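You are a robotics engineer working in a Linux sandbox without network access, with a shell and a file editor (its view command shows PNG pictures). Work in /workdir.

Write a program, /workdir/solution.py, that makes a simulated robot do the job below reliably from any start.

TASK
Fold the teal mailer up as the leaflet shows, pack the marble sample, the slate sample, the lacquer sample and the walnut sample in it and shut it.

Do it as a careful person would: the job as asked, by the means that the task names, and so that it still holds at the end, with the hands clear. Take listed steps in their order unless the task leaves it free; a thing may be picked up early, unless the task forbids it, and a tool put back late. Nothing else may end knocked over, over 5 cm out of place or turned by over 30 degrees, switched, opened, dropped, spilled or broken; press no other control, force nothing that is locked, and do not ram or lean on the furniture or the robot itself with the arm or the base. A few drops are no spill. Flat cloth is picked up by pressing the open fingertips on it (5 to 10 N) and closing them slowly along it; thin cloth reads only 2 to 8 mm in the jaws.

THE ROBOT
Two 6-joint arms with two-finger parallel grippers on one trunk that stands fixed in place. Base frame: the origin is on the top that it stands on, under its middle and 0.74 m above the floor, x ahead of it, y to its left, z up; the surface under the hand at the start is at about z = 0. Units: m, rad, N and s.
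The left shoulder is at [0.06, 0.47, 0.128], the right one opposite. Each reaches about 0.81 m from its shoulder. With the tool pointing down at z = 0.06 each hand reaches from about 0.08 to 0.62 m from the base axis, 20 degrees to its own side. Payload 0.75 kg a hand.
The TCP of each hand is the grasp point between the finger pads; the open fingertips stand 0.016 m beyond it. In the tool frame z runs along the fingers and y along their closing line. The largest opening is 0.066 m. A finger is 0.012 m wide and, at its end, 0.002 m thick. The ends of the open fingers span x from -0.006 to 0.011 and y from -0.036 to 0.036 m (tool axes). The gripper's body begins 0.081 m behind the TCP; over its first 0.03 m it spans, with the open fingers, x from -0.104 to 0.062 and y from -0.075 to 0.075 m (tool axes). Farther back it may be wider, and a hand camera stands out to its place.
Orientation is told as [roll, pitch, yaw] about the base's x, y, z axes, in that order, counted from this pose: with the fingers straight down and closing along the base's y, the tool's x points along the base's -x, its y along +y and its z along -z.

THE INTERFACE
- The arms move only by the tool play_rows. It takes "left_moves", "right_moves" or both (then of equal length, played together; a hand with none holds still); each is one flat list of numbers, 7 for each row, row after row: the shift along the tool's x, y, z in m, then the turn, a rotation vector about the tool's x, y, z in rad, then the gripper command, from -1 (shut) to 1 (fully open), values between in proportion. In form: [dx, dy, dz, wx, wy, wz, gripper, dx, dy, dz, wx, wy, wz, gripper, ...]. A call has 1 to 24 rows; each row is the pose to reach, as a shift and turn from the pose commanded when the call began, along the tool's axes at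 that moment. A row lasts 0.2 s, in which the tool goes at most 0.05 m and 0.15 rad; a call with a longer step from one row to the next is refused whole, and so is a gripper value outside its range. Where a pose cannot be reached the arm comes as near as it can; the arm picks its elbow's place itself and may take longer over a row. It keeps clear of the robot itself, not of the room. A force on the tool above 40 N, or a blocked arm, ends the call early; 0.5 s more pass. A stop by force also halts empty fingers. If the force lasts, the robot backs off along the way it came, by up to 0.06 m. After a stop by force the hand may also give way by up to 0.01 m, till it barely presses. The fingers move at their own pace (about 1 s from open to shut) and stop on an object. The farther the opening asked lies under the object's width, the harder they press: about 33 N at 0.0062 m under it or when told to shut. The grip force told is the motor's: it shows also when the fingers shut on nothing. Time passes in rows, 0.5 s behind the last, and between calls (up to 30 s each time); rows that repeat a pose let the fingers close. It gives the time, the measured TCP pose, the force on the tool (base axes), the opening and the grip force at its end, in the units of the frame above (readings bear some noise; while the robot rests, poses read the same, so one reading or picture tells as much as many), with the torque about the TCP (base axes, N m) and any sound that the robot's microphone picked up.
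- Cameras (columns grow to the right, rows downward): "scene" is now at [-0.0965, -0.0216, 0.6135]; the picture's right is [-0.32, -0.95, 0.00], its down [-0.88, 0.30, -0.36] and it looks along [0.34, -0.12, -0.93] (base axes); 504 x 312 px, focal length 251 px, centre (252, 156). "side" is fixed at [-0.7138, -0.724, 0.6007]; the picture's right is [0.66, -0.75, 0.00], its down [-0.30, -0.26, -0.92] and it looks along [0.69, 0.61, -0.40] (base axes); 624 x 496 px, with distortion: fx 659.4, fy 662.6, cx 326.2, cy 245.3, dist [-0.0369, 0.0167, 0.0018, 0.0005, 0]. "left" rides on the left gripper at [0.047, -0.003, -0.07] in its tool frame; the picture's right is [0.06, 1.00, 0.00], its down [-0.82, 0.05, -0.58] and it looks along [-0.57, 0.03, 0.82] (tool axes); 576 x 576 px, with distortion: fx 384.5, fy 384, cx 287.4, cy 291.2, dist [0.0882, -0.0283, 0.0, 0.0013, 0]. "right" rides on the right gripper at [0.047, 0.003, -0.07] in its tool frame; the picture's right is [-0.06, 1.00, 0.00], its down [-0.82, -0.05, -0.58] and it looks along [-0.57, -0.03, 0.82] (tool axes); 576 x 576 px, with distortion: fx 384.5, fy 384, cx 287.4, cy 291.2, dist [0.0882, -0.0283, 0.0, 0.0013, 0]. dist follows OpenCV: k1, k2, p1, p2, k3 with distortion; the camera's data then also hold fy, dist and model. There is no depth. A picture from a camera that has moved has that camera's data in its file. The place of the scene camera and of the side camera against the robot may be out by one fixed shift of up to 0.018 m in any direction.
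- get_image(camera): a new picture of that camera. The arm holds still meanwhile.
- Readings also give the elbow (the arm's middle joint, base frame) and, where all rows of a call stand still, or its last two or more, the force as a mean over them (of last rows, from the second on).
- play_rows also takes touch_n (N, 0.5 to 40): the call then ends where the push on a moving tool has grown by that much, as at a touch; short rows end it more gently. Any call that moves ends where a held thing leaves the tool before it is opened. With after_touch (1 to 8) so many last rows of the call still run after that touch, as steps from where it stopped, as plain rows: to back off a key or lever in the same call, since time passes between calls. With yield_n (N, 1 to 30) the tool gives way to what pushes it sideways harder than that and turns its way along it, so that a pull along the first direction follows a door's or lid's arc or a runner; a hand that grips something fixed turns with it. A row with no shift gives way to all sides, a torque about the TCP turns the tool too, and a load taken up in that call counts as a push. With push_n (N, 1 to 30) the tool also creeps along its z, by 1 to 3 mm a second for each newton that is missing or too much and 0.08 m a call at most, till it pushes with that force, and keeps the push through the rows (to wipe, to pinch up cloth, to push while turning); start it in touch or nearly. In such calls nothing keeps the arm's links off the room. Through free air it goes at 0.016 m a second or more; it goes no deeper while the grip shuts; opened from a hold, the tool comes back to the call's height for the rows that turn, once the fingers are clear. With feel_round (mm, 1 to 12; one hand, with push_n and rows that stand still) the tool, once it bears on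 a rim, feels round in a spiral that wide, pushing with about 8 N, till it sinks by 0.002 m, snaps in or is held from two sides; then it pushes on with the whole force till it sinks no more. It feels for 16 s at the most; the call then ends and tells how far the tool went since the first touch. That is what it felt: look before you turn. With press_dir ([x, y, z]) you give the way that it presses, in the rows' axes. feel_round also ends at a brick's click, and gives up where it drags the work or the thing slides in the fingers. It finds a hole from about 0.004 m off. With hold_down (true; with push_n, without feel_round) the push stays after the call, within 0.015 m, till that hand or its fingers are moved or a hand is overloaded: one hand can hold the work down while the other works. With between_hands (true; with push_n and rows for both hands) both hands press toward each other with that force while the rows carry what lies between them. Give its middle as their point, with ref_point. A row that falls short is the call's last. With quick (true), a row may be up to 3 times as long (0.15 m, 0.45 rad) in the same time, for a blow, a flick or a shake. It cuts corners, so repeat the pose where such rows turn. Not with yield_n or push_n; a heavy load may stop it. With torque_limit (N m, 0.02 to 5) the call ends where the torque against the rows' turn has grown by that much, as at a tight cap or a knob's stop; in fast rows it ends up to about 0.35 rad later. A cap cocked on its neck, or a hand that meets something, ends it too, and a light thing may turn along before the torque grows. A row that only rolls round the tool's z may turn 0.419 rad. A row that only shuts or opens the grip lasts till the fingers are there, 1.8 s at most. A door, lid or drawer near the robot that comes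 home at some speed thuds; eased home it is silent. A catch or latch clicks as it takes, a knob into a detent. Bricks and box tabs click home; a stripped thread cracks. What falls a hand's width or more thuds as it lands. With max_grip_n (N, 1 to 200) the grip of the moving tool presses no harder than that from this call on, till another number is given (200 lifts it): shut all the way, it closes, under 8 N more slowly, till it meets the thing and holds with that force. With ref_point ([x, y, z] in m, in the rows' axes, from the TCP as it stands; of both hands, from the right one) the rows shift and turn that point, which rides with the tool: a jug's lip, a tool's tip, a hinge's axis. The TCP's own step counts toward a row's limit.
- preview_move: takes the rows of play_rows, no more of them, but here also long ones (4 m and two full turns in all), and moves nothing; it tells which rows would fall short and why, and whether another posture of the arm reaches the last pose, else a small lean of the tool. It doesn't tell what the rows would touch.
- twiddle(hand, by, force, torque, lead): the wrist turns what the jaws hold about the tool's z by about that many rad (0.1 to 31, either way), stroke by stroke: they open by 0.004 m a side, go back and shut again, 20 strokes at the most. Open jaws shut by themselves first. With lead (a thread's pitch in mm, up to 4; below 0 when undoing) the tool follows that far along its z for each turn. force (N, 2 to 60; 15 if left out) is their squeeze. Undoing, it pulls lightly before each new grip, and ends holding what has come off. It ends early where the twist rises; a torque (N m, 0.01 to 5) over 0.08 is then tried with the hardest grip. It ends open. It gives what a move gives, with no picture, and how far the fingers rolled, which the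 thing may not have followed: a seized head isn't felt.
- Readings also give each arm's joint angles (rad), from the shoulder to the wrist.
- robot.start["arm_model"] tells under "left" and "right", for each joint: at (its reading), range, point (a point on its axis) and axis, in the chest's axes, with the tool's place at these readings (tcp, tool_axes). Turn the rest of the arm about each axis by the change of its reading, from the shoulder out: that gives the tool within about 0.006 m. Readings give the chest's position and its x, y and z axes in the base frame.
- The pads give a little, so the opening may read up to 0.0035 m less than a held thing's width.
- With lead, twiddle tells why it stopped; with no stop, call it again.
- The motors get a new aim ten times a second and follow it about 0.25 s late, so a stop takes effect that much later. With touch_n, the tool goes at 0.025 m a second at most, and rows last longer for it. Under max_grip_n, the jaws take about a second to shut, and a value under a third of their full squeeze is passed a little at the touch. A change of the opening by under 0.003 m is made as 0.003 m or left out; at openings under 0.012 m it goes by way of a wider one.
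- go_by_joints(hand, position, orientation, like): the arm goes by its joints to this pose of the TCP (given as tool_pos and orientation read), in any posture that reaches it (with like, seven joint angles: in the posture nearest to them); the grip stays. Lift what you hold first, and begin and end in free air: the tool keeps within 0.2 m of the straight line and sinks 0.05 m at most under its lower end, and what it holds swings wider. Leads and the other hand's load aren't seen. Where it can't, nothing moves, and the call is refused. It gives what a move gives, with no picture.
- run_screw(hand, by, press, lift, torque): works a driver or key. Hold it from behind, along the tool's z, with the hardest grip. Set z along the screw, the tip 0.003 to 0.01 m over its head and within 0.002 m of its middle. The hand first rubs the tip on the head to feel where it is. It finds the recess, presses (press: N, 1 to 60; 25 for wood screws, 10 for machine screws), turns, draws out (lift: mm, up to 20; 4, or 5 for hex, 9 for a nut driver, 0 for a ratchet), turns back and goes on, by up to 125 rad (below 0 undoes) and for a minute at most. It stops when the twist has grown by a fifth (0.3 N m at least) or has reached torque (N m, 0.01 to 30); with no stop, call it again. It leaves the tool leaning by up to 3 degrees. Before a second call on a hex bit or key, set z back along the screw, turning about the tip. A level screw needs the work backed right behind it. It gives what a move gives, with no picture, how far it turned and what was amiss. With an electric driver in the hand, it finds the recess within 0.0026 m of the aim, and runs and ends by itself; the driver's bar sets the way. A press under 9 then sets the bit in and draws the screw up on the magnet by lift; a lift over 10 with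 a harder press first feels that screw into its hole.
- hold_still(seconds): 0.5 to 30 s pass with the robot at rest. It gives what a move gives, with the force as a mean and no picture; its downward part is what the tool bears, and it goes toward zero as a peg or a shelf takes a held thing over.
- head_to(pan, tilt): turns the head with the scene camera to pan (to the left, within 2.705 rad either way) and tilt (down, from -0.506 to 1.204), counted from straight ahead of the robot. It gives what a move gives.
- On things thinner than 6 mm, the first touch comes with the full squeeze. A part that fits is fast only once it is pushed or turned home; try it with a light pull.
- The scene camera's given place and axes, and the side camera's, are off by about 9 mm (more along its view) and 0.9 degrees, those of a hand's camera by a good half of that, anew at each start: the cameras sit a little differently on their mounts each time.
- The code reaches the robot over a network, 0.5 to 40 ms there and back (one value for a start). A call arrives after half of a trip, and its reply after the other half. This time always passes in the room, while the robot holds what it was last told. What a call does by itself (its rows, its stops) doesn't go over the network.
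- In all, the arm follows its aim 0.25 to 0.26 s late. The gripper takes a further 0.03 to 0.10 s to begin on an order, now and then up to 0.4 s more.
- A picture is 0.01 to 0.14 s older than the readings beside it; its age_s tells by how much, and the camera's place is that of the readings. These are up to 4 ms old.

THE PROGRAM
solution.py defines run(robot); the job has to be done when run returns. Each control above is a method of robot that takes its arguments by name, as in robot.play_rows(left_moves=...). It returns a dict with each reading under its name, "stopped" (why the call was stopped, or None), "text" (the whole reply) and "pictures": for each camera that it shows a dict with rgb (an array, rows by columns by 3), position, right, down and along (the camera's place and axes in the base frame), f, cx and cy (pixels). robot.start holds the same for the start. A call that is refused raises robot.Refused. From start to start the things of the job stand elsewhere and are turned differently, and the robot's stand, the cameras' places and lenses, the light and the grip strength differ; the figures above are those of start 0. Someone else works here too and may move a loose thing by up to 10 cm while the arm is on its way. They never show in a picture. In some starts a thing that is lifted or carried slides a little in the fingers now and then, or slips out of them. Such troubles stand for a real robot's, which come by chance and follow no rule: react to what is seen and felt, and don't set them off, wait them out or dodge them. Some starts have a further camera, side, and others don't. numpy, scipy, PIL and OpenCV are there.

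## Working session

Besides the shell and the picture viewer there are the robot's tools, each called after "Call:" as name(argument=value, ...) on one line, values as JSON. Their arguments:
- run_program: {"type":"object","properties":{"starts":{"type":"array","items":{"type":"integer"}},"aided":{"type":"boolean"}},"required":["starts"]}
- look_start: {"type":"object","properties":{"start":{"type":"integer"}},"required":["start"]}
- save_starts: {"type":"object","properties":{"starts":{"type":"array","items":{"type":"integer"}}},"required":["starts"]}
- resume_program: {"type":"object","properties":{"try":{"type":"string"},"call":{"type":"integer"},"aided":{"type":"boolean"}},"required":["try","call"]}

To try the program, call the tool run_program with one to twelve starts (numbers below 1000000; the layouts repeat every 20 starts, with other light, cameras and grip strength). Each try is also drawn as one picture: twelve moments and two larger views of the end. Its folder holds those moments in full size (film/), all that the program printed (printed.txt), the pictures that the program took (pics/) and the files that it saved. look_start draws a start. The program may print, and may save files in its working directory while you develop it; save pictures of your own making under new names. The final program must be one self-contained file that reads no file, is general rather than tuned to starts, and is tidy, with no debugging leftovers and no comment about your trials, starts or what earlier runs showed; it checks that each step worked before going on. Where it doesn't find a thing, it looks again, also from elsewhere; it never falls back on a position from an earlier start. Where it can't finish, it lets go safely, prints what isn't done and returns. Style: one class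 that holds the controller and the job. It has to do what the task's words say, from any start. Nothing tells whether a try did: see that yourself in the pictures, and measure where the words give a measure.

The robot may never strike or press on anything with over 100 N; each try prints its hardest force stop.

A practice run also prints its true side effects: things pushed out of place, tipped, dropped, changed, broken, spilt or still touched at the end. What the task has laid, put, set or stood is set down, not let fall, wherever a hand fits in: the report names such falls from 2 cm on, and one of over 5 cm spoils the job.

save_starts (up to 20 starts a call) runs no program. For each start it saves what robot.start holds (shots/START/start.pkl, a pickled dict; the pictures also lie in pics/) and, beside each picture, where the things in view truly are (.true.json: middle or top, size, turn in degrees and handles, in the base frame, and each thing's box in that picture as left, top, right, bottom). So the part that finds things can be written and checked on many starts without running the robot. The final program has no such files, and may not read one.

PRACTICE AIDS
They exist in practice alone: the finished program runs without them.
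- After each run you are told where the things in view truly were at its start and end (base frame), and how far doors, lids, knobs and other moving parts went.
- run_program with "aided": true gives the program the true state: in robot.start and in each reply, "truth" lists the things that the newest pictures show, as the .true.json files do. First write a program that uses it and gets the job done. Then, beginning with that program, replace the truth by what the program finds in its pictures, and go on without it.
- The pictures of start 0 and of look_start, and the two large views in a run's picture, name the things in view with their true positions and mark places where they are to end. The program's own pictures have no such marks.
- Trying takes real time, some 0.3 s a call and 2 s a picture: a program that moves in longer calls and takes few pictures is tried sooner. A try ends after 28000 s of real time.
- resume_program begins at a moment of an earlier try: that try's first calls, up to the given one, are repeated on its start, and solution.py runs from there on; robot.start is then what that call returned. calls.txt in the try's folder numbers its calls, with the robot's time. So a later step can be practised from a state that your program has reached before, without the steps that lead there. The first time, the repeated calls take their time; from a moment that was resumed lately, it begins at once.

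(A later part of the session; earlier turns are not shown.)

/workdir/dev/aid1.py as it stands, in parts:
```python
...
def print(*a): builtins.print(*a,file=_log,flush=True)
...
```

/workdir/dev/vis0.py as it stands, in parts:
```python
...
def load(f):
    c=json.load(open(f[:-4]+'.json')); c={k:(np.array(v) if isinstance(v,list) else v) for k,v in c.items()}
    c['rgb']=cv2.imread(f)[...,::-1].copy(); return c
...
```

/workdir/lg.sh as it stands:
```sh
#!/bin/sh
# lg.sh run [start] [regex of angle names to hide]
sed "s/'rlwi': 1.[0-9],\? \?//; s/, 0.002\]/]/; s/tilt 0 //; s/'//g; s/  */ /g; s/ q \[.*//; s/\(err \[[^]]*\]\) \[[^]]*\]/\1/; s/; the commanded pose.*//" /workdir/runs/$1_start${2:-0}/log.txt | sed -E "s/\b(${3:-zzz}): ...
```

```bash
cd /workdir/dev && for f in exp55 exp56 exp57 exp58 exp59 exp60 exp61 exp62 exp51 exp49 exp47 exp45; do echo "== $f"; cat $f.py; done; cat vis0.py; cat fake.py; cat plan.py
```

```text
== exp55
def run(robot):
    s=Job(robot,('054_start0','corner')); s.look('start'); h='left'; a=s.arm[h]
    s.pinch(h); s.mark('latched')
FAKE={}
== exp56
def run(robot):
    s=Job(robot,('055_start0','latched')); s.look('start')
    s.carry('right',place(.24,.07,0)); s.let_go('right'); s.look('placed'); s.mark('placed')
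    s.fold_wing('left'); s.mark('wing')
    s.go('left',shift(mm(0,60,0))@s.arm['left'].goal); s.go('right',shift(mm(0,-150,0))@s.arm['right'].goal)
    s.fold_wing('right'); s.mark('wings')
FAKE={'carried':{'B':(.24,.07,0)},'rest left lid wing':{'left lid wing':86},'rest right lid wing':{'right lid wing':86}}
== exp57
def run(robot):
    s=Job(robot,('056_start0','wings')); s.look('start')
    s.go('left',shift(mm(0,80,0))@s.arm['left'].goal)
    s.steady()
    s.turn_tuck(); s.mark('turned')
    s.pinch_tuck(); s.mark('tucked')
FAKE={'turned':{'tuck flap':95},'tuck free':{'tuck flap':55},'tuck rest':{'tuck flap':100}}
== exp58
def run(robot):
    s=Job(robot,('057_start0','turned')); s.look('start')
    s.pinch_tuck()
    s.shut_lid(); s.mark('shut')
FAKE={'forked':[{'tuck flap':90},{'tuck flap':130},{'tuck flap':172}],'shutting':[{'lid':a,'tuck flap':b} for a,b,_,_ in Job.SHUTTING[1:]],'down':{'lid':90}}
== exp59
def run(robot):
    s=Job(robot,('056_start0','placed')); s.look('start')
    s.go('left',shift(mm(0,60,0))@s.arm['left'].goal)
    for i,n in enumerate(('marble','slate','lacquer','walnut')): s.pack(n,i<2,i%2==0)
    s.mark('packed')
FAKE={}
== exp60
def run(robot):
    s=Job(robot,('059_start0','packed')); s.look('start')
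    s.fold_wing('left'); s.mark('wing')
    s.go('left',shift(mm(0,60,0))@s.arm['left'].goal); s.go('right',shift(mm(0,-150,0))@s.arm['right'].goal)
    s.fold_wing('right'); s.mark('wings')
    s.go('left',shift(mm(0,80,0))@s.arm['left'].goal)
    s.steady(); s.turn_tuck(); s.pinch_tuck(); s.mark('pinched')
    s.shut_lid(0); s.mark('shut')
FAKE={'rest left lid wing':{'left lid wing':86},'rest right lid wing':{'right lid wing':86},'turned':{'tuck flap':95},'tuck free':{'tuck flap':55},'forked':[{'tuck flap':90},{'tuck flap':130},{'tuck flap':172}],'open':{'tuck flap':104},'shutting':[{'lid':a} for a in (42, 54, 60, 66, 78, 90)],'down':{'lid':90}}
== exp61
def run(robot):
    s=Job(robot,('060_start0','pinched')); s.look('start')
    s.shut_lid(113); s.mark('shut')
== exp62
def run(robot):
    s=Job(robot,('060_start0','wings')); s.look('start')
    s.go('left',shift(mm(0,80,0))@s.arm['left'].goal)
    s.steady(); s.turn_tuck(); s.mark('turned')
    s.shut_lid(); s.mark('shut')
FAKE={'turned':{'tuck flap':95},'tuck free':{'tuck flap':55},'shutting':[{'lid':a,'tuck flap':112} for a in (0,0,25,46,56,61,67)],'down':{'lid':90}}
== exp51
def run(robot):
    s=Job(robot,('050_start0','pushed')); s.look('start'); h='left'; a=s.arm[h]
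    s.go(h,s.where(h),.04,hold=2,load=(0,0,0)); s.go(h,shift(Z*.07)@a.goal); s.go(h,shift(Y*.1)@a.goal)
    s.grip_front('right')
    s.carry('right',place(.25,.085,-1)); s.mark('moved')
    s.fold_ear(h,'back'); s.fold_ear(h,'front'); s.mark('ears')
    if min(s.ang['left front ear'],s.ang['left back ear'])<75: return
    s.carry('right',place(.25,.09,-10))
    s.pry(h,'left inner wall',mm(-20,226,0),49,-90,180,5,64); s.look('side off',('scene',h)); s.mark('pried')
    s.side_wall(h); s.mark('latched')
FAKE={'carried':[{'B':(.25,.085,-1)},{'B':(.25,.09,-10)}],'side off':{'left inner wall':25},'rest left front ear':{'left front ear':88},'rest left back ear':{'left back ear':88},'raised':{'left outer wall':70,'left wall top':12,'left inner wall':52},'released':{'left outer wall':36,'left wall top':0,'left inner wall':26},'dwelt':{'left outer wall':90,'left wall top':90,'left inner wall':36},'pinched':{'left inner wall':90}}
== exp49
def run(robot):
    s=Job(robot,('048_start0','pinched')); s.look('start'); h='right'; a=s.arm[h]
    a.q=s.joints(h); a.goal=s.where(h); G=a.goal
    for dz,f in ((.004,4),(.008,6),(.012,8)):
        s.play(right=[(shift(Z*dz)@G,None,(0,0,f))]*2); s.show(h,'lift %d'%f); s.look('',('scene',h))
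    for dz,f in ((.008,0),(.006,-8),(.004,-14)):
        s.play(right=[(shift(Z*dz)@G,None,(0,0,f))]*2); s.show(h,'push %d'%f); s.look('',('scene',h))
    s.play(right=[(shift(Z*.008)@G,None,(0,0,0))]*2); s.mark('pushed')
    s.go('right',s.where(h),.05,hold=2); s.look('let go',('scene','right'))
== exp47
def run(robot):
    s=Job(robot,('046_start0','nudged')); s.look('start'); h='right'; a=s.arm[h]
    s.side_wall('right'); s.mark('pinched')
    s.wait(3); s.look('',('scene',h))
FAKE={'raised':{'right outer wall':70,'right wall top':12,'right inner wall':52},'released':{'right outer wall':36,'right wall top':0,'right inner wall':26}}
== exp45
def run(robot):
    s=Job(robot,('040_start0','upright')); s.look('start'); h='right'; a=s.arm[h]
    s.fold_ear(h,'back'); s.fold_ear(h,'front'); s.mark('ears')
    s.pry('right','right inner wall',mm(-25,-226,0),49,90,0,5,64); s.look('side off',('scene','right'))
    s.slide(place(.27,.19,0),['left']); s.mark('pried')
    s.nudge('right'); s.mark('nudged')
    s.side_wall('right'); s.mark('pinched')
    s.options={'max_grip_n':14}; s.lean_on(h,6); s.options={}
    for f in (12,18):
        s.play(right=[(a.goal,None,(0,0,-f))]*2); s.show(h,'push %d'%f); s.look('',('scene',h))
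FAKE={'start':{'B':(.259,.208,0)},'slid':{'B':(.27,.19,0)},'side off':{'right inner wall':25},'nudged':{'back wall':90},'let be':{'back wall':86},'rest right front ear':{'right front ear':88},'rest right back ear':{'right back ear':88}}
import numpy as np,cv2,json,glob
def load(f):
    c=json.load(open(f[:-4]+'.json')); c={k:(np.array(v) if isinstance(v,list) else v) for k,v in c.items()}
    c['rgb']=cv2.imread(f)[...,::-1].copy(); return c
def proj(c,P,R=None,p=None):
    R=np.array([c['right'],c['down'],c['along']]).T if R is None else R
    p=c['position'] if p is None else p
    Q=(P-p)@R; z=np.maximum(Q[...,2],1e-4); x=Q[...,0]/z; y=Q[...,1]/z
    if 'dist' in c:
        k1,k2,p1,p2,k3=c['dist']; r2=np.minimum(x*x+y*y,2.0); d=1+k1*r2+k2*r2**2+k3*r2**3
        x,y=x*d+2*p1*x*y+p2*(r2+2*x*x),y*d+p1*(r2+2*y*y)+2*p2*x*y
    return np.stack([c['f']*x+c['cx'],c.get('fy',c['f'])*y+c['cy']],-1)
def rect(c,org,yaw,ur=(-0.16,0.34),vr=(-0.26,0.26),res=0.001,z=0.003,R=None,p=None):
    u=np.arange(ur[1],ur[0],-res); v=np.arange(vr[1],vr[0],-res)
    U,V=np.meshgrid(u,v,indexing='ij'); ca,sa=np.cos(yaw),np.sin(yaw)
    P=np.stack([org[0]+ca*U-sa*V,org[1]+sa*U+ca*V,0*U+z],-1)
    m=proj(c,P,R,p).astype(np.float32)
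    return cv2.remap(c['rgb'],m[...,0],m[...,1],cv2.INTER_CUBIC)
import pickle,numpy as np,sys,os
sys.path.insert(0,'/workdir/dev')
from scipy.spatial.transform import Rotation
import plan
os.makedirs('/tmp/fk',exist_ok=True); src=open('/workdir/solution.py').read(); os.chdir('/tmp/fk')
M={}; exec(compile(src,'solution.py','exec'),M)
J=M['Job']; cur={}
def tr(s,tag='',cams=()):
    cur['s']=s
    if not hasattr(s,'B'): s.B=plan.place(.125,.146,-2.4); s.ang={n:0. for n in plan.PANELS if n!='base'}
    e=M.get('FAKE',{}).get(tag,{}); e=e.pop(0) if isinstance(e,list) else e; s.ang.update({k:v for k,v in e.items() if k!='B'})
    if 'B' in e: s.B=plan.place(*e['B'])
J.tr=tr; J.show=lambda *a,**k:None
class Fake:
    class Refused(Exception): pass
    def __init__(s):
        s.start=pickle.load(open('/workdir/shots/0/start.pkl','rb'))
        s.c=M['Core'](s); s.st=dict(s.start); s.st['text']='time_s: 0'; s.T={h:s.c.read(h) for h in M['HANDS']}; s.q={h:s.c.joints(h) for h in M['HANDS']}; s.w={h:.066 for h in s.T}; s.ready=False
    def head_to(s,**k): return dict(s.st)
    def hold_still(s,seconds): s.st['time_s']+=seconds; return dict(s.st)
    def play_rows(s,**k):
        f=sys._getframe(1); j=f.f_locals['s']; names=[]
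        while f and f.f_code.co_name!='run': names.append('%s:%d'%(f.f_code.co_name,f.f_lineno) if f.f_back.f_code.co_name=='run' else f.f_code.co_name); f=f.f_back
        if not s.ready and 'prev' in cur: s.T=cur['prev']; s.q={h:s.c.ik(h,s.T[h],cur['q'][h])[0] for h in s.T}
        s.ready=True
        T0=dict(s.T); R={h:np.reshape(k[h+'_moves'],(-1,7)) for h in s.T if h+'_moves' in k}; worst={}
        for i in range(len(next(iter(R.values())))):
            for h in R:
                r=R[h][i]; s.T[h]=T0[h]@M['pose'](M['spin'](r[3:6]),r[:3]); s.q[h],e=s.c.ik(h,s.T[h],s.q[h]); s.w[h]=(r[6]+1)*.033
                if e>.003: worst['fakeik']=-e*1000
            if i%2==0 and ('travel' in names or 'swing' in names or os.environ.get('ALL')):
                H={h:(s.c.fk(h,s.q[h]+j.arm[h].offset-j.arm[h].lead*1)[0] if hasattr(j.arm[h],'lead') else s.T[h],s.w[h]) for h in s.T}
                for d,w in plan.check(j.B,j.ang,H,seeds=s.q)[0]:
                    if w[0] in ''.join(h[0] for h in R) or 'hand' in w: worst[w]=min(worst.get(w,99),d)
        bad=sorted((d,w) for w,d in worst.items() if d<6)
        if bad: M['print']('CLEAR',f.f_lineno,'<'.join(names[1:]),plan.fmt(bad,4))
        for h in R:
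            q=s.q[h]-j.arm[h].lead*(1 if j.arm[h].load.any() else .9); T=s.c.fk(h,q)[0]
            s.st[h+'_tool_pos']=list(T[:3,3]); s.st[h+'_orientation']=Rotation.from_matrix(T[:3,:3]@np.diag([-1.,1,-1])).as_euler('xyz')
            s.st[h+'_joint angles']=np.insert(q,2,0); s.st[h+"_wrist_force"]=[0,0,0]; s.st[h+"_grip_width"]=max(s.w[h],.0018)
        s.st['time_s']+=.5+.2*len(R[h])
        return dict(s.st)
init=J.__init__
def init2(s,robot,resume=None):
    init(s,robot,resume); s.robot=robot
    if resume:
        cur['prev']={h:s.arm[h].aim for h in s.arm}; cur['q']={h:s.arm[h].q for h in s.arm}; robot.st.update(s.last)
J.__init__=init2
F=Fake(); M['run'](F); print(open('log.txt').read(),'time',F.st['time_s'])
import pickle,numpy as np,cv2
from scipy.spatial import ConvexHull
exec(open('/workdir/dev/core1.py').read()+open('/workdir/dev/model1.py').read())
np.set_printoptions(precision=2,suppress=True,linewidth=200)
class _R: start=pickle.load(open('/workdir/shots/0/start.pkl','rb'))
C=Core(_R)
def box(x,y,z): return A([[a,b,c] for a in x for b in y for c in z])
def hand_parts(w):
    P={}
    for k,n in((1,'f+'),(-1,'f-')):
        P[n]=np.r_[box((-.001,.011),(k*w/2,k*(w/2+.002)),(.016,)),box((-.026,.030),(k*(w/2+.002),k*(w/2+.024)),(-.046,)),box((-.02,.02),(k*(w/2+.003),k*(w/2+.022)),(-.069,))]
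    P['rail']=box((-.02,.02),(-.075,.075),(-.092,-.069))
    P['cube']=box((.02,.06),(-.011,.011),(-.085,-.06))
    P['body']=box((-.035,.035),(-.035,.035),(-.225,-.089))
    P['d405']=np.r_[box((-.125,-.06),(-.03,.03),(-.145,-.1)),box((-.104,),(-.03,.03),(-.083,)),box((-.03,),(-.02,.02),(-.13,-.11))]
    return P
_H={}
def hulls(w):
    w=round(w,3)
    if w not in _H:
        _H[w]={}
        for n,p in hand_parts(w).items():
            h=ConvexHull(p); e=np.unique(h.equations.round(5),axis=0)
            E={tuple(sorted((s[i],s[j]))) for s in h.simplices for i,j in((0,1),(1,2),(0,2))}
            pts=np.concatenate([np.linspace(p[a],p[b],2+int(np.linalg.norm(p[a]-p[b])/.02)) for a,b in E])
            _H[w][n]=(e,pts,p,h.simplices)
    return _H[w]
def cloud(outline):
    o=(outline*1000).astype(np.float32); g=np.mgrid[o[:,0].min():o[:,0].max():7,o[:,1].min():o[:,1].max():7].reshape(2,-1).T
    g=A([p for p in g if cv2.pointPolygonTest(o,(float(p[0]),float(p[1])),False)>0]).reshape(-1,2)
    e=np.concatenate([np.linspace(a,b,2+int(np.linalg.norm(a-b)/4)) for a,b in zip(o,np.roll(o,1,0))])
    g=np.r_[g,e]/1000; return np.c_[g,np.full(len(g),.0015)]
CLOUD={n:cloud(p.outline) for n,p in PANELS.items()}
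def segd(P,a,b):
    t=np.clip((P-a)@(b-a)/((b-a)@(b-a)),0,1); return np.linalg.norm(P-a-t[:,None]*(b-a),axis=1)
def env(P,keep=0):
    d={'mast':segd(P,A([0,0,0.]),A([-.10,0,.6])).min()-.03-keep,'foot':np.maximum(np.hypot(P[:,0],P[:,1])-.05,P[:,2]-.06).min(),
       'leaf':np.maximum(np.maximum((.39+.35*P[:,2]-P[:,0])*.94,P[:,2]-.27),np.maximum(P[:,1]-.46,-.2-P[:,1])).min()}
    for y in(.47,-.47):
        r=np.hypot(P[:,0]-.06,P[:,1]-y); d['base%d'%np.sign(y)]=np.minimum(np.maximum(r-.11,P[:,2]-.03),np.maximum(r-.075,P[:,2]-.16)).min()
    return d
def check(B,ang,hands,skip=(),seeds={}):
    """hands: {h:(T,w)}; returns list of (clearance mm, what), joints"""
    F=unfold(B,ang); out=[]; W={}; Q={}
    cl={n:at(F[n],c) for n,c in CLOUD.items()}
    for h,(T,w) in hands.items():
        H=hulls(w); Ti=inv(T); loc={n:at(Ti,c) for n,c in cl.items()}
        seed=seeds.get(h)
        if seed is None:
            sh=C.arm[h].point[0]; best=None
            az=np.arctan2(*(at(T,-.2*Z)-sh)[1::-1])*C.arm[h].axis[0][2]
            for r in(-2,0,2):
                q,e=C.ik(h,T,A([az,.2,1.9,0,1.,r])); k=e*1e3+abs(q[3])+(q[4]<0)*.5
                if best is None or k<best[0]: best=k,q
            seed=best[1]
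        q,e=C.ik(h,T,seed); Q[h]=q
        if e>.001: out.append((-e*1000,h[0]+':ik'))
        lim=np.minimum(q-C.arm[h].range[:,0],C.arm[h].range[:,1]-q); out.append((lim.min()*100,h[0]+':lim%d'%lim.argmin()))
        out.append(((2.7-q[2])*100,h[0]+':fold')); out.append(((.606-np.linalg.norm(at(T,-.2*Z)-C.arm[h].point[1]))*1000,h[0]+':reach'))
        W[h]=np.concatenate([at(T,v[1]) for v in H.values()])
        for pn,(e,pts,_,_) in H.items():
            P=at(T,pts)
            if pn[0]=='f': P=P[pts[:,2]<.002]
            out.append((P[:,2].min()*1000,f'{h[0]}:{pn}/table'))
            for n,L in loc.items():
                if pn[0]=='f':
                    if (h,n) in skip or n=='base': continue
                    L=L[np.linalg.norm(L-TIP,axis=1)>.008]
                out.append((((L@e[:,:3].T+e[:,3]).max(1).min()-.0015)*1000,f'{h[0]}:{pn}/{n}'))
        out+=[(v*1000,f'{h[0]}/{n}') for n,v in env(W[h],.035).items()]
        a=C.arm[h]; T2=np.eye(4)
        for i in range(2): T2=T2@turn(a.axis[i],q[i]-a.zero[i],a.point[i])
        el=at(T2,a.point[2]); wr=at(T,-.2*Z); W[h+'arm']=(el,wr); arm=np.linspace(el,wr,12)
        out+=[(v*1000-35,f'{h[0]}arm/{n}') for n,v in env(arm,.025).items() if n!='base%d'%SIDE[h]]
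        out+=[(segd(c,el,wr).min()*1000-35,f'{h[0]}arm/{n}') for n,c in cl.items() if n in('lid','tuck flap') or 'wing' in n]
        out.append((segd(W[h],a.point[1],el).min()*1000-35,h[0]+'/upper'))
    if len(hands)==2:
        for h,o in(HANDS,HANDS[::-1]):
            L=at(inv(hands[h][0]),W[o])
            out+=[((L@e[:,:3].T+e[:,3]).max(1).min()*1000-15,f'{h[0]}:{pn}/hand') for pn,(e,*_) in hulls(hands[h][1]).items()]
            out.append((segd(W[o],*W[h+'arm']).min()*1000-50,h[0]+'arm/hand'))
    return sorted(out),Q
def boxenv(B,ang):
    F=unfold(B,ang); o=[]
    for n,c in CLOUD.items():
        P=at(F[n],c)
        o+=[(v*1000,f'{n}/{k}') for k,v in env(P).items() if k=='leaf' or P[:,2].max()>.008]
    return sorted(o)
def fmt(o,n=4): return ' '.join('%s=%.0f'%(w,d) for d,w in o[:n])
def place(x,y,yaw): return pose(spin(Z*rad(yaw)),(x,y,0))
def draw(B,ang,hands,views=((200,35),(270,10),(180,89))):
    F=unfold(B,ang); polys=[]
    for n,p in PANELS.items(): polys.append((at(F[n],np.c_[p.outline,0*p.outline[:,0]+.0015]),(150,150,20)))
    for h,(T,w) in hands.items():
        for pn,(e,pts,p,S) in hulls(w).items(): polys+=[(at(T,p[s]),(70,70,200) if h=='left' else (70,160,70)) for s in S]
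    ims=[]
    for az,el in views:
        d=-A([np.cos(rad(el))*np.cos(rad(az)),np.cos(rad(el))*np.sin(rad(az)),np.sin(rad(el))]); r=unit(np.cross(d,Z)); dn=np.cross(d,r); c=B[:3,3]+Z*.08
        im=np.full((330,400,3),255,np.uint8)
        for P,col in sorted(polys,key=lambda x:-(x[0].mean(0)@d)+(x[0][:,2].max()<.004)*-1):
            n=np.cross(P[1]-P[0],P[2]-P[0]); k=.6+.4*abs(n@unit([.3,.5,.8]))/(np.linalg.norm(n)+1e-12)
            px=(np.c_[(P-c)@r,(P-c)@dn]*620+[200,165]).astype(np.int32); cv2.fillPoly(im,[px],[int(v*k) for v in col])
            if len(P)>3: cv2.polylines(im,[px],True,(0,0,0))
        ims.append(im)
    return np.hstack(ims)
def grab(p,tilt,heading,roll=0,spot=TIP):
    """roll 0: closing line in the tilt plane with +y up; 90: camera cube below"""
    z=lean(tilt,heading); up=lean(tilt+90,heading); T=tool(A(p)/1000,z,up,spot); return turn(z,rad(roll),A(p)/1000)@T
def on(name,ang,u,v,z=0): return at(unfold(np.eye(4),ang)[name],A([u,v,1.5+z])/1000)*1000
def run(tag,B,steps,skip=(),n=3):
    print(tag); seeds={}
    for label,ang,hands in steps:
        o,Q=check(B,ang,{h:(B@T,w) for h,(T,w) in hands.items()},skip=skip,seeds=seeds); seeds=Q
        print('  ',label,*[h[0]+str(q.round(1)) for h,q in Q.items()],fmt(o,n),'|',fmt(boxenv(B,ang),1))
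def score(B,steps,skip,cap=30):
    seeds={}; tot=0; worst=(999,'')
    for label,ang,hands in steps:
        o,Q=check(B,ang,{h:(B@T,w) for h,(T,w) in hands.items()},skip=skip,seeds=seeds)
        o=[x for x in o if not(x[1][2:4] in('f+','f-') and x[1].endswith('table'))]
        for h,q in Q.items():
            o.append(((abs(q[4])-.2)*150,h[0]+':sing'))
            if h in seeds: o.append(((1.6-abs(q-seeds[h]).max())*50,h[0]+':jump'))
        seeds=Q; o.sort(); worst=min(worst,(o[0][0],o[0][1]+'@'+str(label))); tot+=sum(np.exp(-np.clip(d,-60,99)/8) for d,w in o[:6])
    return np.log(tot),worst
def search(f,x0s,sig,lo,hi,n=150,rs=0):
    g=np.random.default_rng(rs); res=[]
    c=sorted([(f(A(x,float)),i,A(x,float)) for i,x in enumerate(x0s)])[:2]
    for best,_,x in c:
        k=1.
        for i in range(n):
            y=np.clip(x+g.normal(size=len(x))*sig*k*(g.random(len(x))<.6),lo,hi); r=f(y)
            if r[0]<best[0]: best,x,k=r,y,min(1.5,k*1.3)
            else: k=max(.2,k*.95)
        res.append((round(best[0],2),x.round(0).tolist(),round(best[1][0]),best[1][1]))
    return res
```

```bash
cd /workdir && for r in 029 030 032 034 036 038 040 046 050 052 053 054; do echo "== $r"; ls runs/${r}_start0 2>/dev/null | tr '\n' ' '; echo; sed -n '/^def run/,/^FAKE/p' runs/${r}_start0/solution.py | grep -v ^FAKE; done; cat dev/exp34.py dev/exp40.py | grep -v ^FAKE
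```

```text
== 029
calls.txt film film.png log.txt pics printed.txt solution.py state_raised.pkl 
def run(robot):
    s=Job(robot,('026_start0','raised')); s.look('start')
    s.raise_back_wall(); s.mark('raised')
    if s.ang['back wall']<40: return
    s.back_wall(); s.mark('back')
== 030
calls.txt film film.png log.txt pics printed.txt rec.pkl solution.py state_back.pkl state_gripped.pkl state_raised.pkl 
def run(robot):
    s=Job(robot,('026_start0','raised')); s.look('start')
    s.raise_back_wall(); s.mark('raised')
    if s.ang['back wall']<40: return
    s.back_wall(); s.mark('back')
== 032
calls.txt film film.png log.txt pics printed.txt rec.pkl solution.py state_front.pkl state_gripped.pkl state_held.pkl state_raised.pkl 
def run(robot):
    s=Job(robot,('026_start0','raised')); s.look('start')
    s.raise_back_wall(); s.mark('raised')
    if s.ang['back wall']<72: return
    s.front_wall(); s.mark('front')
== 034
calls.txt film film.png log.txt pics printed.txt rec.pkl solution.py state_front.pkl state_held.pkl state_raised.pkl 
def run(robot):
    s=Job(robot,('032_start0','gripped')); s.look('start')
    s.turn_by_ear(); s.mark('raised')
    if s.ang['back wall']<80: return
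    s.front_wall(); s.mark('front')
    return
    s.hold('left',-12,45,16,-90,14,90,0)
    s.go('right',shift(mm(0,-30,50))@s.arm['right'].goal,load=(0,0,0))
    s.slide(place(.275,.215,0),['left']); s.ease('left')
    s.fold_ear('right','back'); s.fold_ear('right','front'); s.mark('ears')
    if min(s.ang['right back ear'],s.ang['right front ear'])<50: return
    s.pry('right','right inner wall',mm(-25,-226,0),49,90,0,5,64); s.look('side off',('scene','right'))
    s.slide(place(.27,.19,0),['left']); s.ease('left'); s.mark('pried')
    s.side_wall('right'); s.mark('pinched')
    s.go('right',s.arm['right'].goal,.03,hold=2); s.look('let go',('scene','right'))
== 036
calls.txt film film.png log.txt pics printed.txt rec.pkl solution.py state_ears.pkl 
def run(robot):
    s=Job(robot,('035_start0','front')); s.look('start')
    s.hold('left',-8,55,28,-90,14,30,0)
    s.fold_ear('right','back'); s.fold_ear('right','front'); s.mark('ears')
    if min(s.ang['right back ear'],s.ang['right front ear'])<50: return
    s.slide(place(.275,.215,0),['left']); s.ease('left')
    s.pry('right','right inner wall',mm(-25,-226,0),49,90,0,5,64); s.look('side off',('scene','right'))
    s.slide(place(.27,.19,0),['left']); s.ease('left'); s.mark('pried')
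    s.side_wall('right'); s.mark('pinched')
    s.go('right',s.arm['right'].goal,.03,hold=2); s.look('let go',('scene','right'))
== 038
calls.txt film film.png log.txt pics printed.txt rec.pkl solution.py state_pinched.pkl 
def run(robot):
    s=Job(robot,('033_start0','pried')); s.look('start'); s.lean_on('left',16)
    s.side_wall('right'); s.mark('pinched')
    s.go('right',s.arm['right'].goal,.03,hold=2); s.look('let go',('scene','right'))
== 040
calls.txt film film.png log.txt pics printed.txt rec.pkl solution.py state_ears.pkl state_front.pkl state_raised.pkl state_rbe.pkl state_upright.pkl 
def run(robot):
    s=Job(robot,('034_start0','held')); s.overfold(); s.mark('raised')
    s.front_wall(); s.mark('front')
    s.grip_front(); s.mark('upright')
    s.fold_ear('right','back'); s.mark('rbe')
    s.fold_ear('right','front'); s.mark('ears')
== 046
calls.txt film film.png log.txt pics printed.txt rec.pkl solution.py state_ears.pkl state_nudged.pkl state_pinched.pkl state_pried.pkl 
def run(robot):
    s=Job(robot,('040_start0','upright')); s.look('start'); h='right'; a=s.arm[h]
    s.fold_ear(h,'back'); s.fold_ear(h,'front'); s.mark('ears')
    s.pry('right','right inner wall',mm(-25,-226,0),49,90,0,5,64); s.look('side off',('scene','right'))
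    s.slide(place(.27,.19,0),['left']); s.mark('pried')
    s.nudge('right'); s.mark('nudged')
    s.side_wall('right'); s.mark('pinched')
    s.options={'max_grip_n':14}; s.lean_on(h,6); s.options={}
    for f in (12,18):
        s.play(right=[(a.goal,None,(0,0,-f))]*2); s.show(h,'push %d'%f); s.look('',('scene',h))
== 050
calls.txt film film.png log.txt pics printed.txt rec.pkl solution.py state_away.pkl state_pushed.pkl 
def run(robot):
    s=Job(robot,('049_start0','pushed')); s.look('start'); h='right'; a=s.arm[h]
    s.go(h,s.where(h),.05,hold=2); s.look('let go',('scene','right'))
    goal=s.B@hand(mm(-20,-93.5,68),18,90,-90)
    s.travel(h,goal,0,s.B[:3,:3]@mm(-15,0,50),.02*Z); s.look('away'); s.mark('away')
    s.go(h,shift(Z*.006)@goal,exact=True); s.show(h)
    s.go(h,shift(-Z*.002)@goal,step=.004,load=(0,1,-5)); s.show(h); s.look('',('scene',h))
    for f in (10,18,26):
        s.play(right=[(shift(-Z*.005)@goal,None,(0,1,-f))]*2); s.show(h,'push %d'%f); s.look('',('scene',h))
    s.go(h,shift(Z*.03)@goal,load=(0,0,0)); s.look('let go',('scene','right')); s.mark('pushed')
    s.go(h,s.B@hand(mm(0,-40,90),35,90,-90),JAW); s.look('inside',(h,))
== 052
calls.txt film film.png log.txt pics printed.txt rec.pkl solution.py state_ears.pkl state_moved.pkl 
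def run(robot):
    s=Job(robot,('050_start0','pushed')); s.look('start'); h='left'; a=s.arm[h]
    s.go(h,s.where(h),.04,hold=2,load=(0,0,0)); s.go(h,shift(Z*.07)@a.goal); s.go(h,shift(Y*.1)@a.goal)
    s.grip_front('right')
    s.carry('right',place(.25,.09,-10)); s.mark('moved')
    s.fold_ear(h,'back'); s.fold_ear(h,'front'); s.mark('ears')
    if min(s.ang['left front ear'],s.ang['left back ear'])<75: return
    s.pry(h,'left inner wall',mm(-20,226,0),49,-90,180,5,64); s.look('side off',('scene',h)); s.mark('pried')
    s.side_wall(h); s.mark('latched')
== 053
calls.txt film film.png log.txt pics printed.txt rec.pkl solution.py state_ears.pkl state_moved.pkl 
def run(robot):
    s=Job(robot,('050_start0','pushed')); s.look('start'); h='left'; a=s.arm[h]
    s.go(h,s.where(h),.04,hold=2,load=(0,0,0)); s.go(h,shift(Z*.07)@a.goal); s.go(h,shift(Y*.1)@a.goal)
    s.grip_front('right')
    s.carry('right',place(.25,.09,-10)); s.mark('moved')
    s.fold_ear(h,'back'); s.fold_ear(h,'front'); s.mark('ears')
    if min(s.ang['left front ear'],s.ang['left back ear'])<75: return
    s.pry(h,'left inner wall',mm(-20,226,0),49,-90,180,5,64); s.look('side off',('scene',h)); s.mark('pried')
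    s.side_wall(h); s.mark('latched')
== 054
calls.txt film film.png log.txt pics printed.txt rec.pkl solution.py state_corner.pkl state_ears.pkl state_half.pkl state_latched.pkl state_moved.pkl state_pried.pkl state_rolled.pkl 
def run(robot):
    s=Job(robot,('050_start0','pushed')); s.look('start'); h='left'; a=s.arm[h]
    s.go(h,s.where(h),.04,hold=2,load=(0,0,0)); s.go(h,shift(Z*.07)@a.goal); s.go(h,shift(Y*.1)@a.goal)
    s.grip_front('right')
    s.carry('right',place(.25,.085,-1)); s.mark('moved')
    s.fold_ear(h,'back'); s.fold_ear(h,'front'); s.mark('ears')
    if min(s.ang['left front ear'],s.ang['left back ear'])<75: return
    s.carry('right',place(.25,.09,-10))
    s.pry(h,'left inner wall',mm(-20,226,0),49,-90,180,5,64); s.look('side off',('scene',h)); s.mark('pried')
    s.side_wall(h); s.mark('latched')
def run(robot):
    s=Job(robot,('034_start0','held')); s.look('start')
    s.overfold(); s.mark('raised')
    if s.ang['back wall']<80: return
    s.front_wall(); s.mark('front')
    return
    s.hold('left',-12,45,16,-90,14,90,0)
    s.go('right',shift(mm(0,-30,50))@s.arm['right'].goal,load=(0,0,0))
    s.slide(place(.275,.215,0),['left']); s.ease('left')
    s.fold_ear('right','back'); s.fold_ear('right','front'); s.mark('ears')
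    if min(s.ang['right back ear'],s.ang['right front ear'])<50: return
    s.pry('right','right inner wall',mm(-25,-226,0),49,90,0,5,64); s.look('side off',('scene','right'))
    s.slide(place(.27,.19,0),['left']); s.ease('left'); s.mark('pried')
    s.side_wall('right'); s.mark('pinched')
    s.go('right',s.arm['right'].goal,.03,hold=2); s.look('let go',('scene','right'))
'slid':[{'B':(.25,.21,0)},{'B':(.275,.215,0)},{'B':(.27,.19,0)}],'front off':{'front wall':14},'rest front wall':{'front wall':93,'right front ear':-15,'left front ear':-15},'rest right back ear':{'right back ear':66},'rest right front ear':{'right front ear':66},'side off':{'right wall top':0,'right inner wall':25}}
def run(robot):
    s=Job(robot,('034_start0','held')); s.overfold(); s.mark('raised')
    s.front_wall(); s.mark('front')
    s.grip_front(); s.mark('upright')
    s.fold_ear('right','back'); s.mark('rbe')
    s.fold_ear('right','front'); s.mark('ears')
```

```bash
cd /workdir && ./lg.sh 034 0 | head -60; cat dev/calfit2.py; cat dev/fit0.py
```

```text
TR start t 63.8 [0.081, 0.196] -2.9 {rbe: 51.5, lowa: 0.8}
swung 90 r tip [ 63.6 -114.2 41.1] err [-3.8 -1.8 -2.7] F [5.6, -3.0, 0.9] w 0.0018
TR 90 t 68.7 [0.08, 0.195] -3.7 {rbe: -21.3, bwa: 90.2, lowa: 0.8}
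swung 52 r tip [ 85.4 -113.6 33.4] err [-1.8 -0.3 -1.8] F [-2.0, 0.8, 2.7] w 0.0018
swung 52 r tip [ 88. -113.6 33.9] err [ 0.8 -0.6 -1.4] F [-4.5, -6.0, 2.0] w 0.0018
TR carried t 74.8 [0.204, 0.203] 1.6 {rbe: 3.2, bwa: 51.5}
bear 12 z -1.2 l tip [-109.9 -48.7 2.9] err [-3.3 1.3 -0.2] F [-2.0, 2.5, 23.4] w 0.0
eased l tip [-109.9 -48.7 2.9] err [-3.3 1.3 -0.2] F [-2.0, 1.2, 23.5] w 0.0
TR held t 93.9 [0.205, 0.204] 1.6 {rbe: 3.0, bwa: 51.4}
MARK held call 78 t 94.9
swung 141 r tip [ 32.9 -113.1 32.6] err [-0.4 -1.7 -1.5] F [-1.0, -7.6, 17.3] w 0.0018
TR 141 t 99.4 [0.206, 0.203] 1.3 {rbe: -24.4, bwa: 139.8}
TR retreated t 101.3 [0.205, 0.203] 1.9 {rbe: -24.6, bwa: 141.9}
swung 157 r tip [ 30.6 -110.1 31.4] err [ 3.7 -0.9 2.8] F [-2.7, -5.0, 19.0] w 0.003
TR 157 t 103.1 [0.204, 0.203] 2.6 {rbe: -36.0, rowa: 0.6, bwa: 148.4}
 r tip [ 29.1 -109.4 29.1] err [ 2.4 -0.1 0.2] F [0.7, -1.7, 19.7] w 0.0018
 l tip [-178.2 -20.9 10.1] err [ 3.1 1. -5.1] F [0.9, 1.7, 1.2] w 0.0
TR dwelt t 113.8 [0.201, 0.204, 0.01] 4.9 tilt 5 {rbe: -43.6, rowa: 5.1, rfe: 4.8, bwa: 152.5}
swung 92 r tip [ 63.7 -111.9 41.1] err [-1.2 0.5 -2.9] F [-4.9, -6.0, 1.0] w 0.0018
TR back t 117.6 [0.188, 0.198, 0.013] 12.1 tilt 6 {rbe: -9.5, rlwi: 6.1, rowa: 5.7, bwa: 91.9, l: 1.5, rfe: 3.7}
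TR ear t 121.3 [0.262, 0.236, 0.016] -29.8 tilt 7 {rbe: -27.6, rlwi: 0.9, rowa: 5.4, rwat: 1.3, rfe: 3.2, riwa: 1.1, bwa: 87.5, l: 1.2}
TR open t 122.9 [0.264, 0.233] -29.3 {rbe: -10.5, rlwi: 0.9, rowa: 0.6, rwat: 1.2, rfe: 1.3, riwa: 1.0, bwa: 86.8, l: 1.2}
TR released t 124.8 [0.264, 0.233] -29.3 {rbe: -10.5, rfe: 1.3, rlwi: 0.9, riwa: 1.0, rwat: 1.2, rowa: 0.6, l: 1.2, bwa: 86.8}
MARK raised call 105 t 125.8
 TEXT left hand out of reach, approached as far as the arm can: row 5 (row 5: the arm would meet the robots body; short by 0.016 m and 0.052 rad)
 TEXT left hand out of reach, approached as far as the arm can: row 1 (row 1: the arm would meet the robots body; short by 0.012 m and 0.017 rad)
 TEXT left hand out of reach, approached as far as the arm can: row 1 (row 1: the arm would meet the robots body; short by 0.018 m and 0.07 rad)
bear 12 z 11.3 l tip [-111.2 -57.9 15.7] err [0. 0. 0.] F [-1.5, -2.7, -1.6] w 0.0
eased l tip [-111. -58.6 16.5] err [-0.1 -0.6 0.8] F [-2.3, -3.2, -2.2] w 0.0
TR slid t 131.2 [0.264, 0.233] -29.3 {rfe: 1.3, rbe: -10.5, rlwi: 0.9, rowa: 0.6, riwa: 1.0, rwat: 1.2, bwa: 86.8, l: 1.2}
slid l tip [-117.6 -88.7 10. ] err [-3.7 4.7 -5.4] F [1.0, 3.0, 0.8] w 0.0
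TR slid t 132.8 [0.264, 0.233] -29.3 {rfe: 1.3, rbe: -10.5, rlwi: 0.9, rowa: 0.6, rwat: 1.2, riwa: 1.0, l: 1.2, bwa: 86.8}
slid l tip [-124.3 -119.9 11.7] err [-4.5 4.1 -3.7] F [0.7, 1.9, 1.5] w 0.0
TR slid t 134.4 [0.264, 0.233] -29.3 {rfe: 1.3, rbe: -10.5, rlwi: 0.9, rowa: 0.6, rwat: 1.2, riwa: 1.0, l: 1.2, bwa: 86.8}
slid l tip [-132.8 -150. 10.9] err [-5.7 5.8 -4.5] F [1.0, 3.3, 0.9] w 0.0
bear 22 z -3.3 r tip [ 8.2 -113.6 0.4] err [ 1.2 -4. -0.5] F [-0.1, 2.6, 24.4] w 0.0
eased r tip [ 8.1 -113.6 0.5] err [ 1.1 -4. -0.4] F [2.2, 6.2, 19.0] w 0.0
TR held t 148.4 [0.264, 0.235] -29.3 {rwat: 1.2, rbe: -10.5, rfe: 1.3, riwa: 1.0, rlwi: 0.9, bwa: 86.8, l: 1.1}
 TEXT left hand out of reach, approached as far as the arm can: row 1 (row 1: the arm would meet the robots body; short by 0.003 m and 0.0 rad)
 TEXT left hand out of reach, approached as far as the arm can: row 1 (row 1: the arm would meet the robots body; short by 0.007 m and 0.017 rad)
bear 5 z 6.8 l tip [-118.2 -75.1 33.6] err [0. 0. 0.] F [0.2, -0.2, 2.1] w 0.066
slid l tip [-102.1 -70.7 32.4] err [ 3.2 1.8 -1.8] F [-1.7, -0.6, 2.0] w 0.066
pried l tip [-81.4 -70.1 78.2] err [ 2.2 3.1 -3.9] F [-1.1, 0.6, -3.6] w 0.066
TR pried t 163.1 [0.264, 0.235] -29.5 {rwat: 1.2, rbe: -10.5, riwa: 1.0, rfe: 1.3, rlwi: 0.9, bwa: 86.7, l: 1.1}
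TR front off t 163.8 [0.264, 0.235] -29.5 {rwat: 1.2, rbe: -10.5, riwa: 1.0, rfe: 1.3, rlwi: 0.9, bwa: 86.7, l: 1.1}
MARK front call 144 t 164.9
exec(open('calfit.py').read().split("for f in(")[0])
for f in('cal0.pkl','cal9.pkl'):
  d=pickle.load(open(f,'rb'))
  for h in('left','right'):
    K=Kin(d['am'][h],np.array([0,0,.128]))
    O=[o for o in d['out'] if o['h']==h and o['f'] is not None]
    rows=[]
    for o in O:
        q=np.array(o['last'][h+'_joint angles'])[K.I]; p=np.array(o['last'][h+'_tool_pos']); R=ori(o['last'][h+'_orientation'])
        c=o['c']; Rc=np.array([c['right'],c['down'],c['along']]).T; pc=c['position']
        _,_,P,Ax=K.fk(q,True)
        e=np.r_[o['f']['p']-pc,rv(o['f']['R']@Rc.T)]
        J=np.r_[np.cross(Ax,pc-P).T,Ax.T]
        M=np.zeros((6,6)); M[:3,:3]=R; M[3:,3:]=R
        Bs=np.eye(6); Bs[:3,3:]=np.cross(np.eye(3),pc-P[1]).T
        C=np.linalg.inv(o['f']['H'])*0.5**2*4+np.diag([.0003**2]*3+[.001**2]*3)
        rows.append((e,J,M,Bs,grav(K,q),np.linalg.cholesky(np.linalg.inv(C)).T,q,p,pc,o))
    name='off+mount+sag'
    As=[];bs=[];A0=[]
    for e,J,M,Bs,g,L,q,p,pc,o in rows:
        cols=[np.zeros((6,1))];pr=[1]
        if 'off' in name: cols.append(J);pr+=[.03]*6
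        if 'mount' in name: cols.append(M);pr+=[.005]*3+[.015]*3
        if 'sag' in name: cols.append((J*g)[:,1:]);pr+=[.01,.01,.05,.05,.05]
        a=np.hstack(cols);A0.append(a);As.append(L@a);bs.append(L@e)
    w=np.ones(len(rows))
    for it in range(20):
        x=np.linalg.lstsq(np.vstack([a*k for a,k in zip(As,w)]+[np.diag(1/np.array(pr))]),np.r_[np.concatenate([a*k for a,k in zip(bs,w)]),np.zeros(len(pr))],rcond=None)[0]
        chi=np.array([np.linalg.norm(b-a@x) for a,b in zip(As,bs)]); w=1/np.sqrt(1+(chi/3)**2)
    print(f,h,x[1:]*1000)
    for r,a,k in zip(rows,A0,chi):
        e=r[0]-a@x; o=r[-1]; s=np.sqrt(np.diag(np.linalg.inv(o['f']['H'])))*.5
        print('  n',len(o['f']['r']),'rms %.2f chi %.1f'%(np.sqrt((o['f']['r']**2).mean()),k),'tcp',(e[:3]+np.cross(e[3:],r[7]-r[8]))*1000,np.degrees(e[3:]),'g',r[4][1:],'sd',s[:3].max().round(4)*1000)
import numpy as np,cv2
from scipy.spatial.transform import Rotation as Rot
from scipy.ndimage import map_coordinates as mc
from vis0 import proj
HALF=np.array([(302,0),(302,65),(299.5,74),(293,80.5),(284,83),(245,83),(245,87),(238,88),(220,141),(177,141),(160,131),(147,120),(136,108),(128,95),(122,96),(120.5,129),(107,152),(64.5,152),(62,152),(62,165),(59,165),(56,226),(-56,226),(-59,165),(-62,165),(-62,152),(-64.5,152),(-107,152),(-120.5,129),(-122,96),(-124,96),(-124,11),(-121,10.5),(-115,6.5),(-113,0)])/1000
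def edge_pts(H=HALF,step=0.005):
    P=[];N=[];I=[]
    for sg in(1,-1):
        for i,(a,b) in enumerate(zip(H[:-1],H[1:])):
            L=np.linalg.norm(b-a)
            if L<0.008 or i==13 or i==18 or i==24: continue
            t=(b-a)/L; k=max(1,int((L-0.004)/step))
            for j in range(k):
                p=a+t*(0.002+(L-0.004)*(j+.5)/k)
                if i==21 and 0.019<abs(p[0])<0.046: continue
                P.append(p*[1,sg]); N.append(np.array([t[1],-t[0]])*[1,sg]); I.append(i)
    return np.array(P),np.array(N),np.array(I)
def chans(rgb):
    g=cv2.GaussianBlur(rgb.astype(np.float32),(0,0),0.8); R,G,B=g[...,0],g[...,1],g[...,2]
    return (G+B-2*R)/(R+G+B+30), g.sum(-1)/3, (G+B)/2-R
def search(c,ch,R,p,W,Nw,rng):
    a=proj(c,W,R,p); t=np.cross(Nw,[0,0,1.]); b=proj(c,W+t*0.001,R,p)-a; b/=np.linalg.norm(b,axis=1)[:,None]+1e-9
    n=np.c_[b[:,1],-b[:,0]]; n*=np.sign(((proj(c,W+Nw*0.001,R,p)-a)*n).sum(1))[:,None]
    o=np.arange(-rng-5,rng+5.01,0.5); X=a[:,None]+o[None,:,None]*n[:,None]
    S=[mc(k,[X[...,1],X[...,0]],order=1,cval=np.nan) for k in ch]
    T,L,C=S; i=np.arange(10,len(o)-10)
    ok=(T[:,i-6]>0.12)&(T[:,i+9]<-0.05)&(L[:,i+9]>70)
    g=np.nan_to_num(C[:,i-2]-C[:,i+2]); sc=g*ok*(1-0.5*np.abs(o[i])/(rng+1))
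    j=sc.argmax(1); good=(sc.max(1)>6)&(((W-p)@R)[:,2]>0.03)
    k=np.arange(len(j)); J=i[j]
    hi=C[k,J-7]; lo=np.nan_to_num(C[k,J+8])
    seg=np.nan_to_num(C[k[:,None],J[:,None]+np.arange(-6,7)])
    w=np.clip(seg/np.maximum(hi[:,None],1)*1.0,0,1)
    d=o[J]-3.25+0.5*w.sum(1)
    good&=np.isfinite(d)
    return good,a+np.nan_to_num(d)[:,None]*n,n
def fit(c,W,Nw,R,p,rngs=(40,25,12,6,4,3)):
    ch=chans(c['rgb']); R0,p0=R,p; x=np.zeros(6)
    pose=lambda x:(Rot.from_rotvec(x[3:]).as_matrix()@R0,p0+x[:3])
    for rng in rngs:
        good,q,n=search(c,ch,*pose(x),W,Nw,rng)
        Wg,q,n=W[good],q[good],n[good]
        if good.sum()<10: return None
        f=lambda x:((proj(c,Wg,*pose(x))-q)*n).sum(1)
        for it in range(6):
            r=f(x); J=np.array([(f(x+1e-5*e)-r)/1e-5 for e in np.eye(6)]).T
            w=1/(1+(r/max(0.7,rng/5))**2); Pr=np.diag([1/.02**2]*3+[1/.08**2]*3)*max(1,rng/3)**2
            H=J.T@(w[:,None]*J)+Pr; x=x-np.linalg.solve(H,J.T@(w*r)+Pr@x)
    return dict(R=pose(x)[0],p=pose(x)[1],H=H,r=f(x),good=good,q=q,n=n,W=Wg)
def mailer_pose(truths):
    ref={'teal mailer':(0,0),'teal mailer lid':(.1845,0),'teal mailer tuck flap':(.272,0),'teal mailer back wall':(.0931,0),'teal mailer front wall':(-.092,0)}
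    for s,g in(('left',1),('right',-1)):
        for n,u,v in(('lid wing',.1855,.1104),('back ear',.0918,.1223),('front ear',-.0918,.1223),('inner wall',0,.1992),('wall top',0,.1648),('outer wall',0,.13)): ref[f'teal mailer {s} {n}']=(u,g*v)
    T={t['name']:t['centre'][:2] for t in truths if t['name'] in ref}
    a=np.array([complex(*ref[n]) for n in T]); b=np.array([complex(*T[n]) for n in T])
    r=((b-b.mean())*np.conj(a-a.mean())).sum(); r/=abs(r); o=b.mean()-r*a.mean()
    return np.array([o.real,o.imag,np.angle(r)])
```

```bash
cd /workdir && ls runs/040_start0/pics | grep png | tr '\n' ' '; echo; ls runs/054_start0/pics | grep png | tr '\n' ' '; cat runs/054_start0/pics/$(ls runs/054_start0/pics | grep json | head -1); python3 - <<'E'
import pickle
d=pickle.load(open('/workdir/shots/3/start.pkl','rb'))
print(d.keys()); print({k:(v if k!='rgb' else v.shape) for k,v in d['pictures']['left'].items()}); print({k:(v if k!='rgb' else v.shape) for k,v in d['pictures']['scene'].items()}); print(d['text'][:1500])
E
```

```text
101_scene.png 102_right.png 105_scene.png 106_right.png 108_scene.png 112_scene.png 115_scene.png 116_right.png 119_scene.png 120_right.png 123_scene.png 138_scene.png 149_scene.png 150_left.png 152_scene.png 153_left.png 159_scene.png 161_scene.png 163_scene.png 173_scene.png 174_left.png 176_scene.png 177_left.png 194_scene.png 203_scene.png 205_scene.png 207_scene.png 217_scene.png 218_right.png 220_scene.png 221_right.png 231_scene.png 233_scene.png 235_scene.png 245_scene.png 246_right.png 248_scene.png 249_right.png 
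407_scene.png 419_scene.png 441_scene.png 442_left.png 445_scene.png 446_left.png 463_scene.png 464_left.png 467_scene.png 468_left.png 473_scene.png 487_scene.png 488_left.png 490_scene.png 491_left.png 505_scene.png 507_scene.png 515_scene.png 516_left.png 518_scene.png 519_left.png 521_scene.png 522_left.png 524_scene.png 525_left.png 527_scene.png 528_left.png 530_scene.png 531_left.png 533_scene.png 534_left.png 538_scene.png 539_left.png 541_scene.png 542_left.png 544_scene.png 545_left.png 548_scene.png 549_left.png 551_scene.png 552_left.png 554_scene.png 555_left.png 559_scene.png 560_left.png 571_scene.png 572_left.png {"position": [-0.1011, 0.0319, 0.6135], "right": [0.4772, -0.8788, -0.0001], "down": [-0.819, -0.4447, -0.3626], "along": [0.3186, 0.1731, -0.9319], "f": 251.3, "cx": 252.0, "cy": 156.0, "age_s": 0.038}dict_keys(['stopped', 'text', 'time_s', 'left_tool_pos', 'left_orientation', 'left_wrist_force', 'left_moment', 'left_grip_width', 'left_gripper_force', 'left_joint angles', 'left_elbow', 'right_tool_pos', 'right_orientation', 'right_wrist_force', 'right_moment', 'right_grip_width', 'right_gripper_force', 'right_joint angles', 'right_elbow', 'chest position', 'chest axes', 'head pan, tilt', 'pictures', 'arm_model'])
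{'position': array([0.3018, 0.0459, 0.274 ]), 'right': array([-0.0513,  0.9985,  0.0191]), 'down': array([0.8244, 0.0315, 0.5651]), 'along': array([ 0.5637,  0.0447, -0.8248]), 'f': 384.5, 'cx': 287.4, 'cy': 291.2, 'fy': 384.0, 'dist': array([ 0.0882, -0.0283,  0.    ,  0.0013,  0.    ]), 'model': 'radial', 'age_s': 0.031, 'rgb': (576, 576, 3)}
{'position': array([-0.0955,  0.0185,  0.6135]), 'right': array([ 0.2757, -0.9613,  0.    ]), 'down': array([-0.8959, -0.2569, -0.3624]), 'along': array([ 0.3483,  0.0999, -0.932 ]), 'f': 215.2, 'cx': 252.0, 'cy': 156.0, 'age_s': 0.042, 'rgb': (312, 504, 3)}
time_s: 0.0
left_tool_pos: [0.3487, 0.0494, 0.2033]
left_orientation: [0.019, 0.014, -0.007]
left_wrist_force: [0.8, -0.5, 1.7]
left_moment: [0.03, 0.02, -0.04]
left_grip_width: 0.066
left_gripper_force: 0.1
left_joint angles: [0.969, 0.616, 0.0, 0.738, 0.002, 1.812, 0.96]
left_elbow: [0.1859, 0.2871, 0.3379]
right_tool_pos: [0.4106, -0.3128, 0.2424]
right_orientation: [-0.008, 0.019, 0.004]
right_wrist_force: [-0.2, -0.1, -0.5]
right_moment: [-0.01, 0.01, 0.0]
right_grip_width: 0.066
right_gripper_force: 0.1
right_joint angles: [0.421, 0.099, 0.0, 1.4, 0.0, 1.663, 0.417]
right_elbow: [0.1411, -0.434, 0.4212]
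chest position: [-0.0002, 0.0001, 0.1279]
chest axes: [[1.0, 0.0004, 0.0], [-0.0004, 1.0, 0.0], [0.0, 0.0, 1.0]]
head pan, tilt: [0.279, 1.201]
```

```bash
cd /workdir && python3 - <<'E'
import cv2,numpy as np
def m(files,out,w=500,cols=4):
    ims=[]
    for f in files:
        im=cv2.imread(f); h=int(w*im.shape[0]/im.shape[1]); im=cv2.resize(im,(w,h),interpolation=cv2.INTER_AREA); cv2.putText(im,f.split('/')[-1][:-4],(4,14),0,.5,(0,255,255),1); ims.append(im)
    rows=[np.hstack(ims[i:i+cols]) for i in range(0,len(ims),cols)]
    W=max(r.shape[1] for r in rows)
    cv2.imwrite(out,np.vstack([np.pad(r,((0,0),(0,W-r.shape[1]),(0,0))) for r in rows]))
a='runs/040_start0/pics/'; b='runs/054_start0/pics/'
m([a+x+'.png' for x in '119_scene 152_scene 176_scene 248_scene'.split()]+[b+x+'.png' for x in '445_scene 490_scene 533_scene 571_scene'.split()]+[a+x+'.png' for x in '120_right 153_left 177_left 249_right'.split()]+[b+x+'.png' for x in '446_left 491_left 534_left 572_left'.split()],'/tmp/m.png')
E
```

```text
(no output)
```

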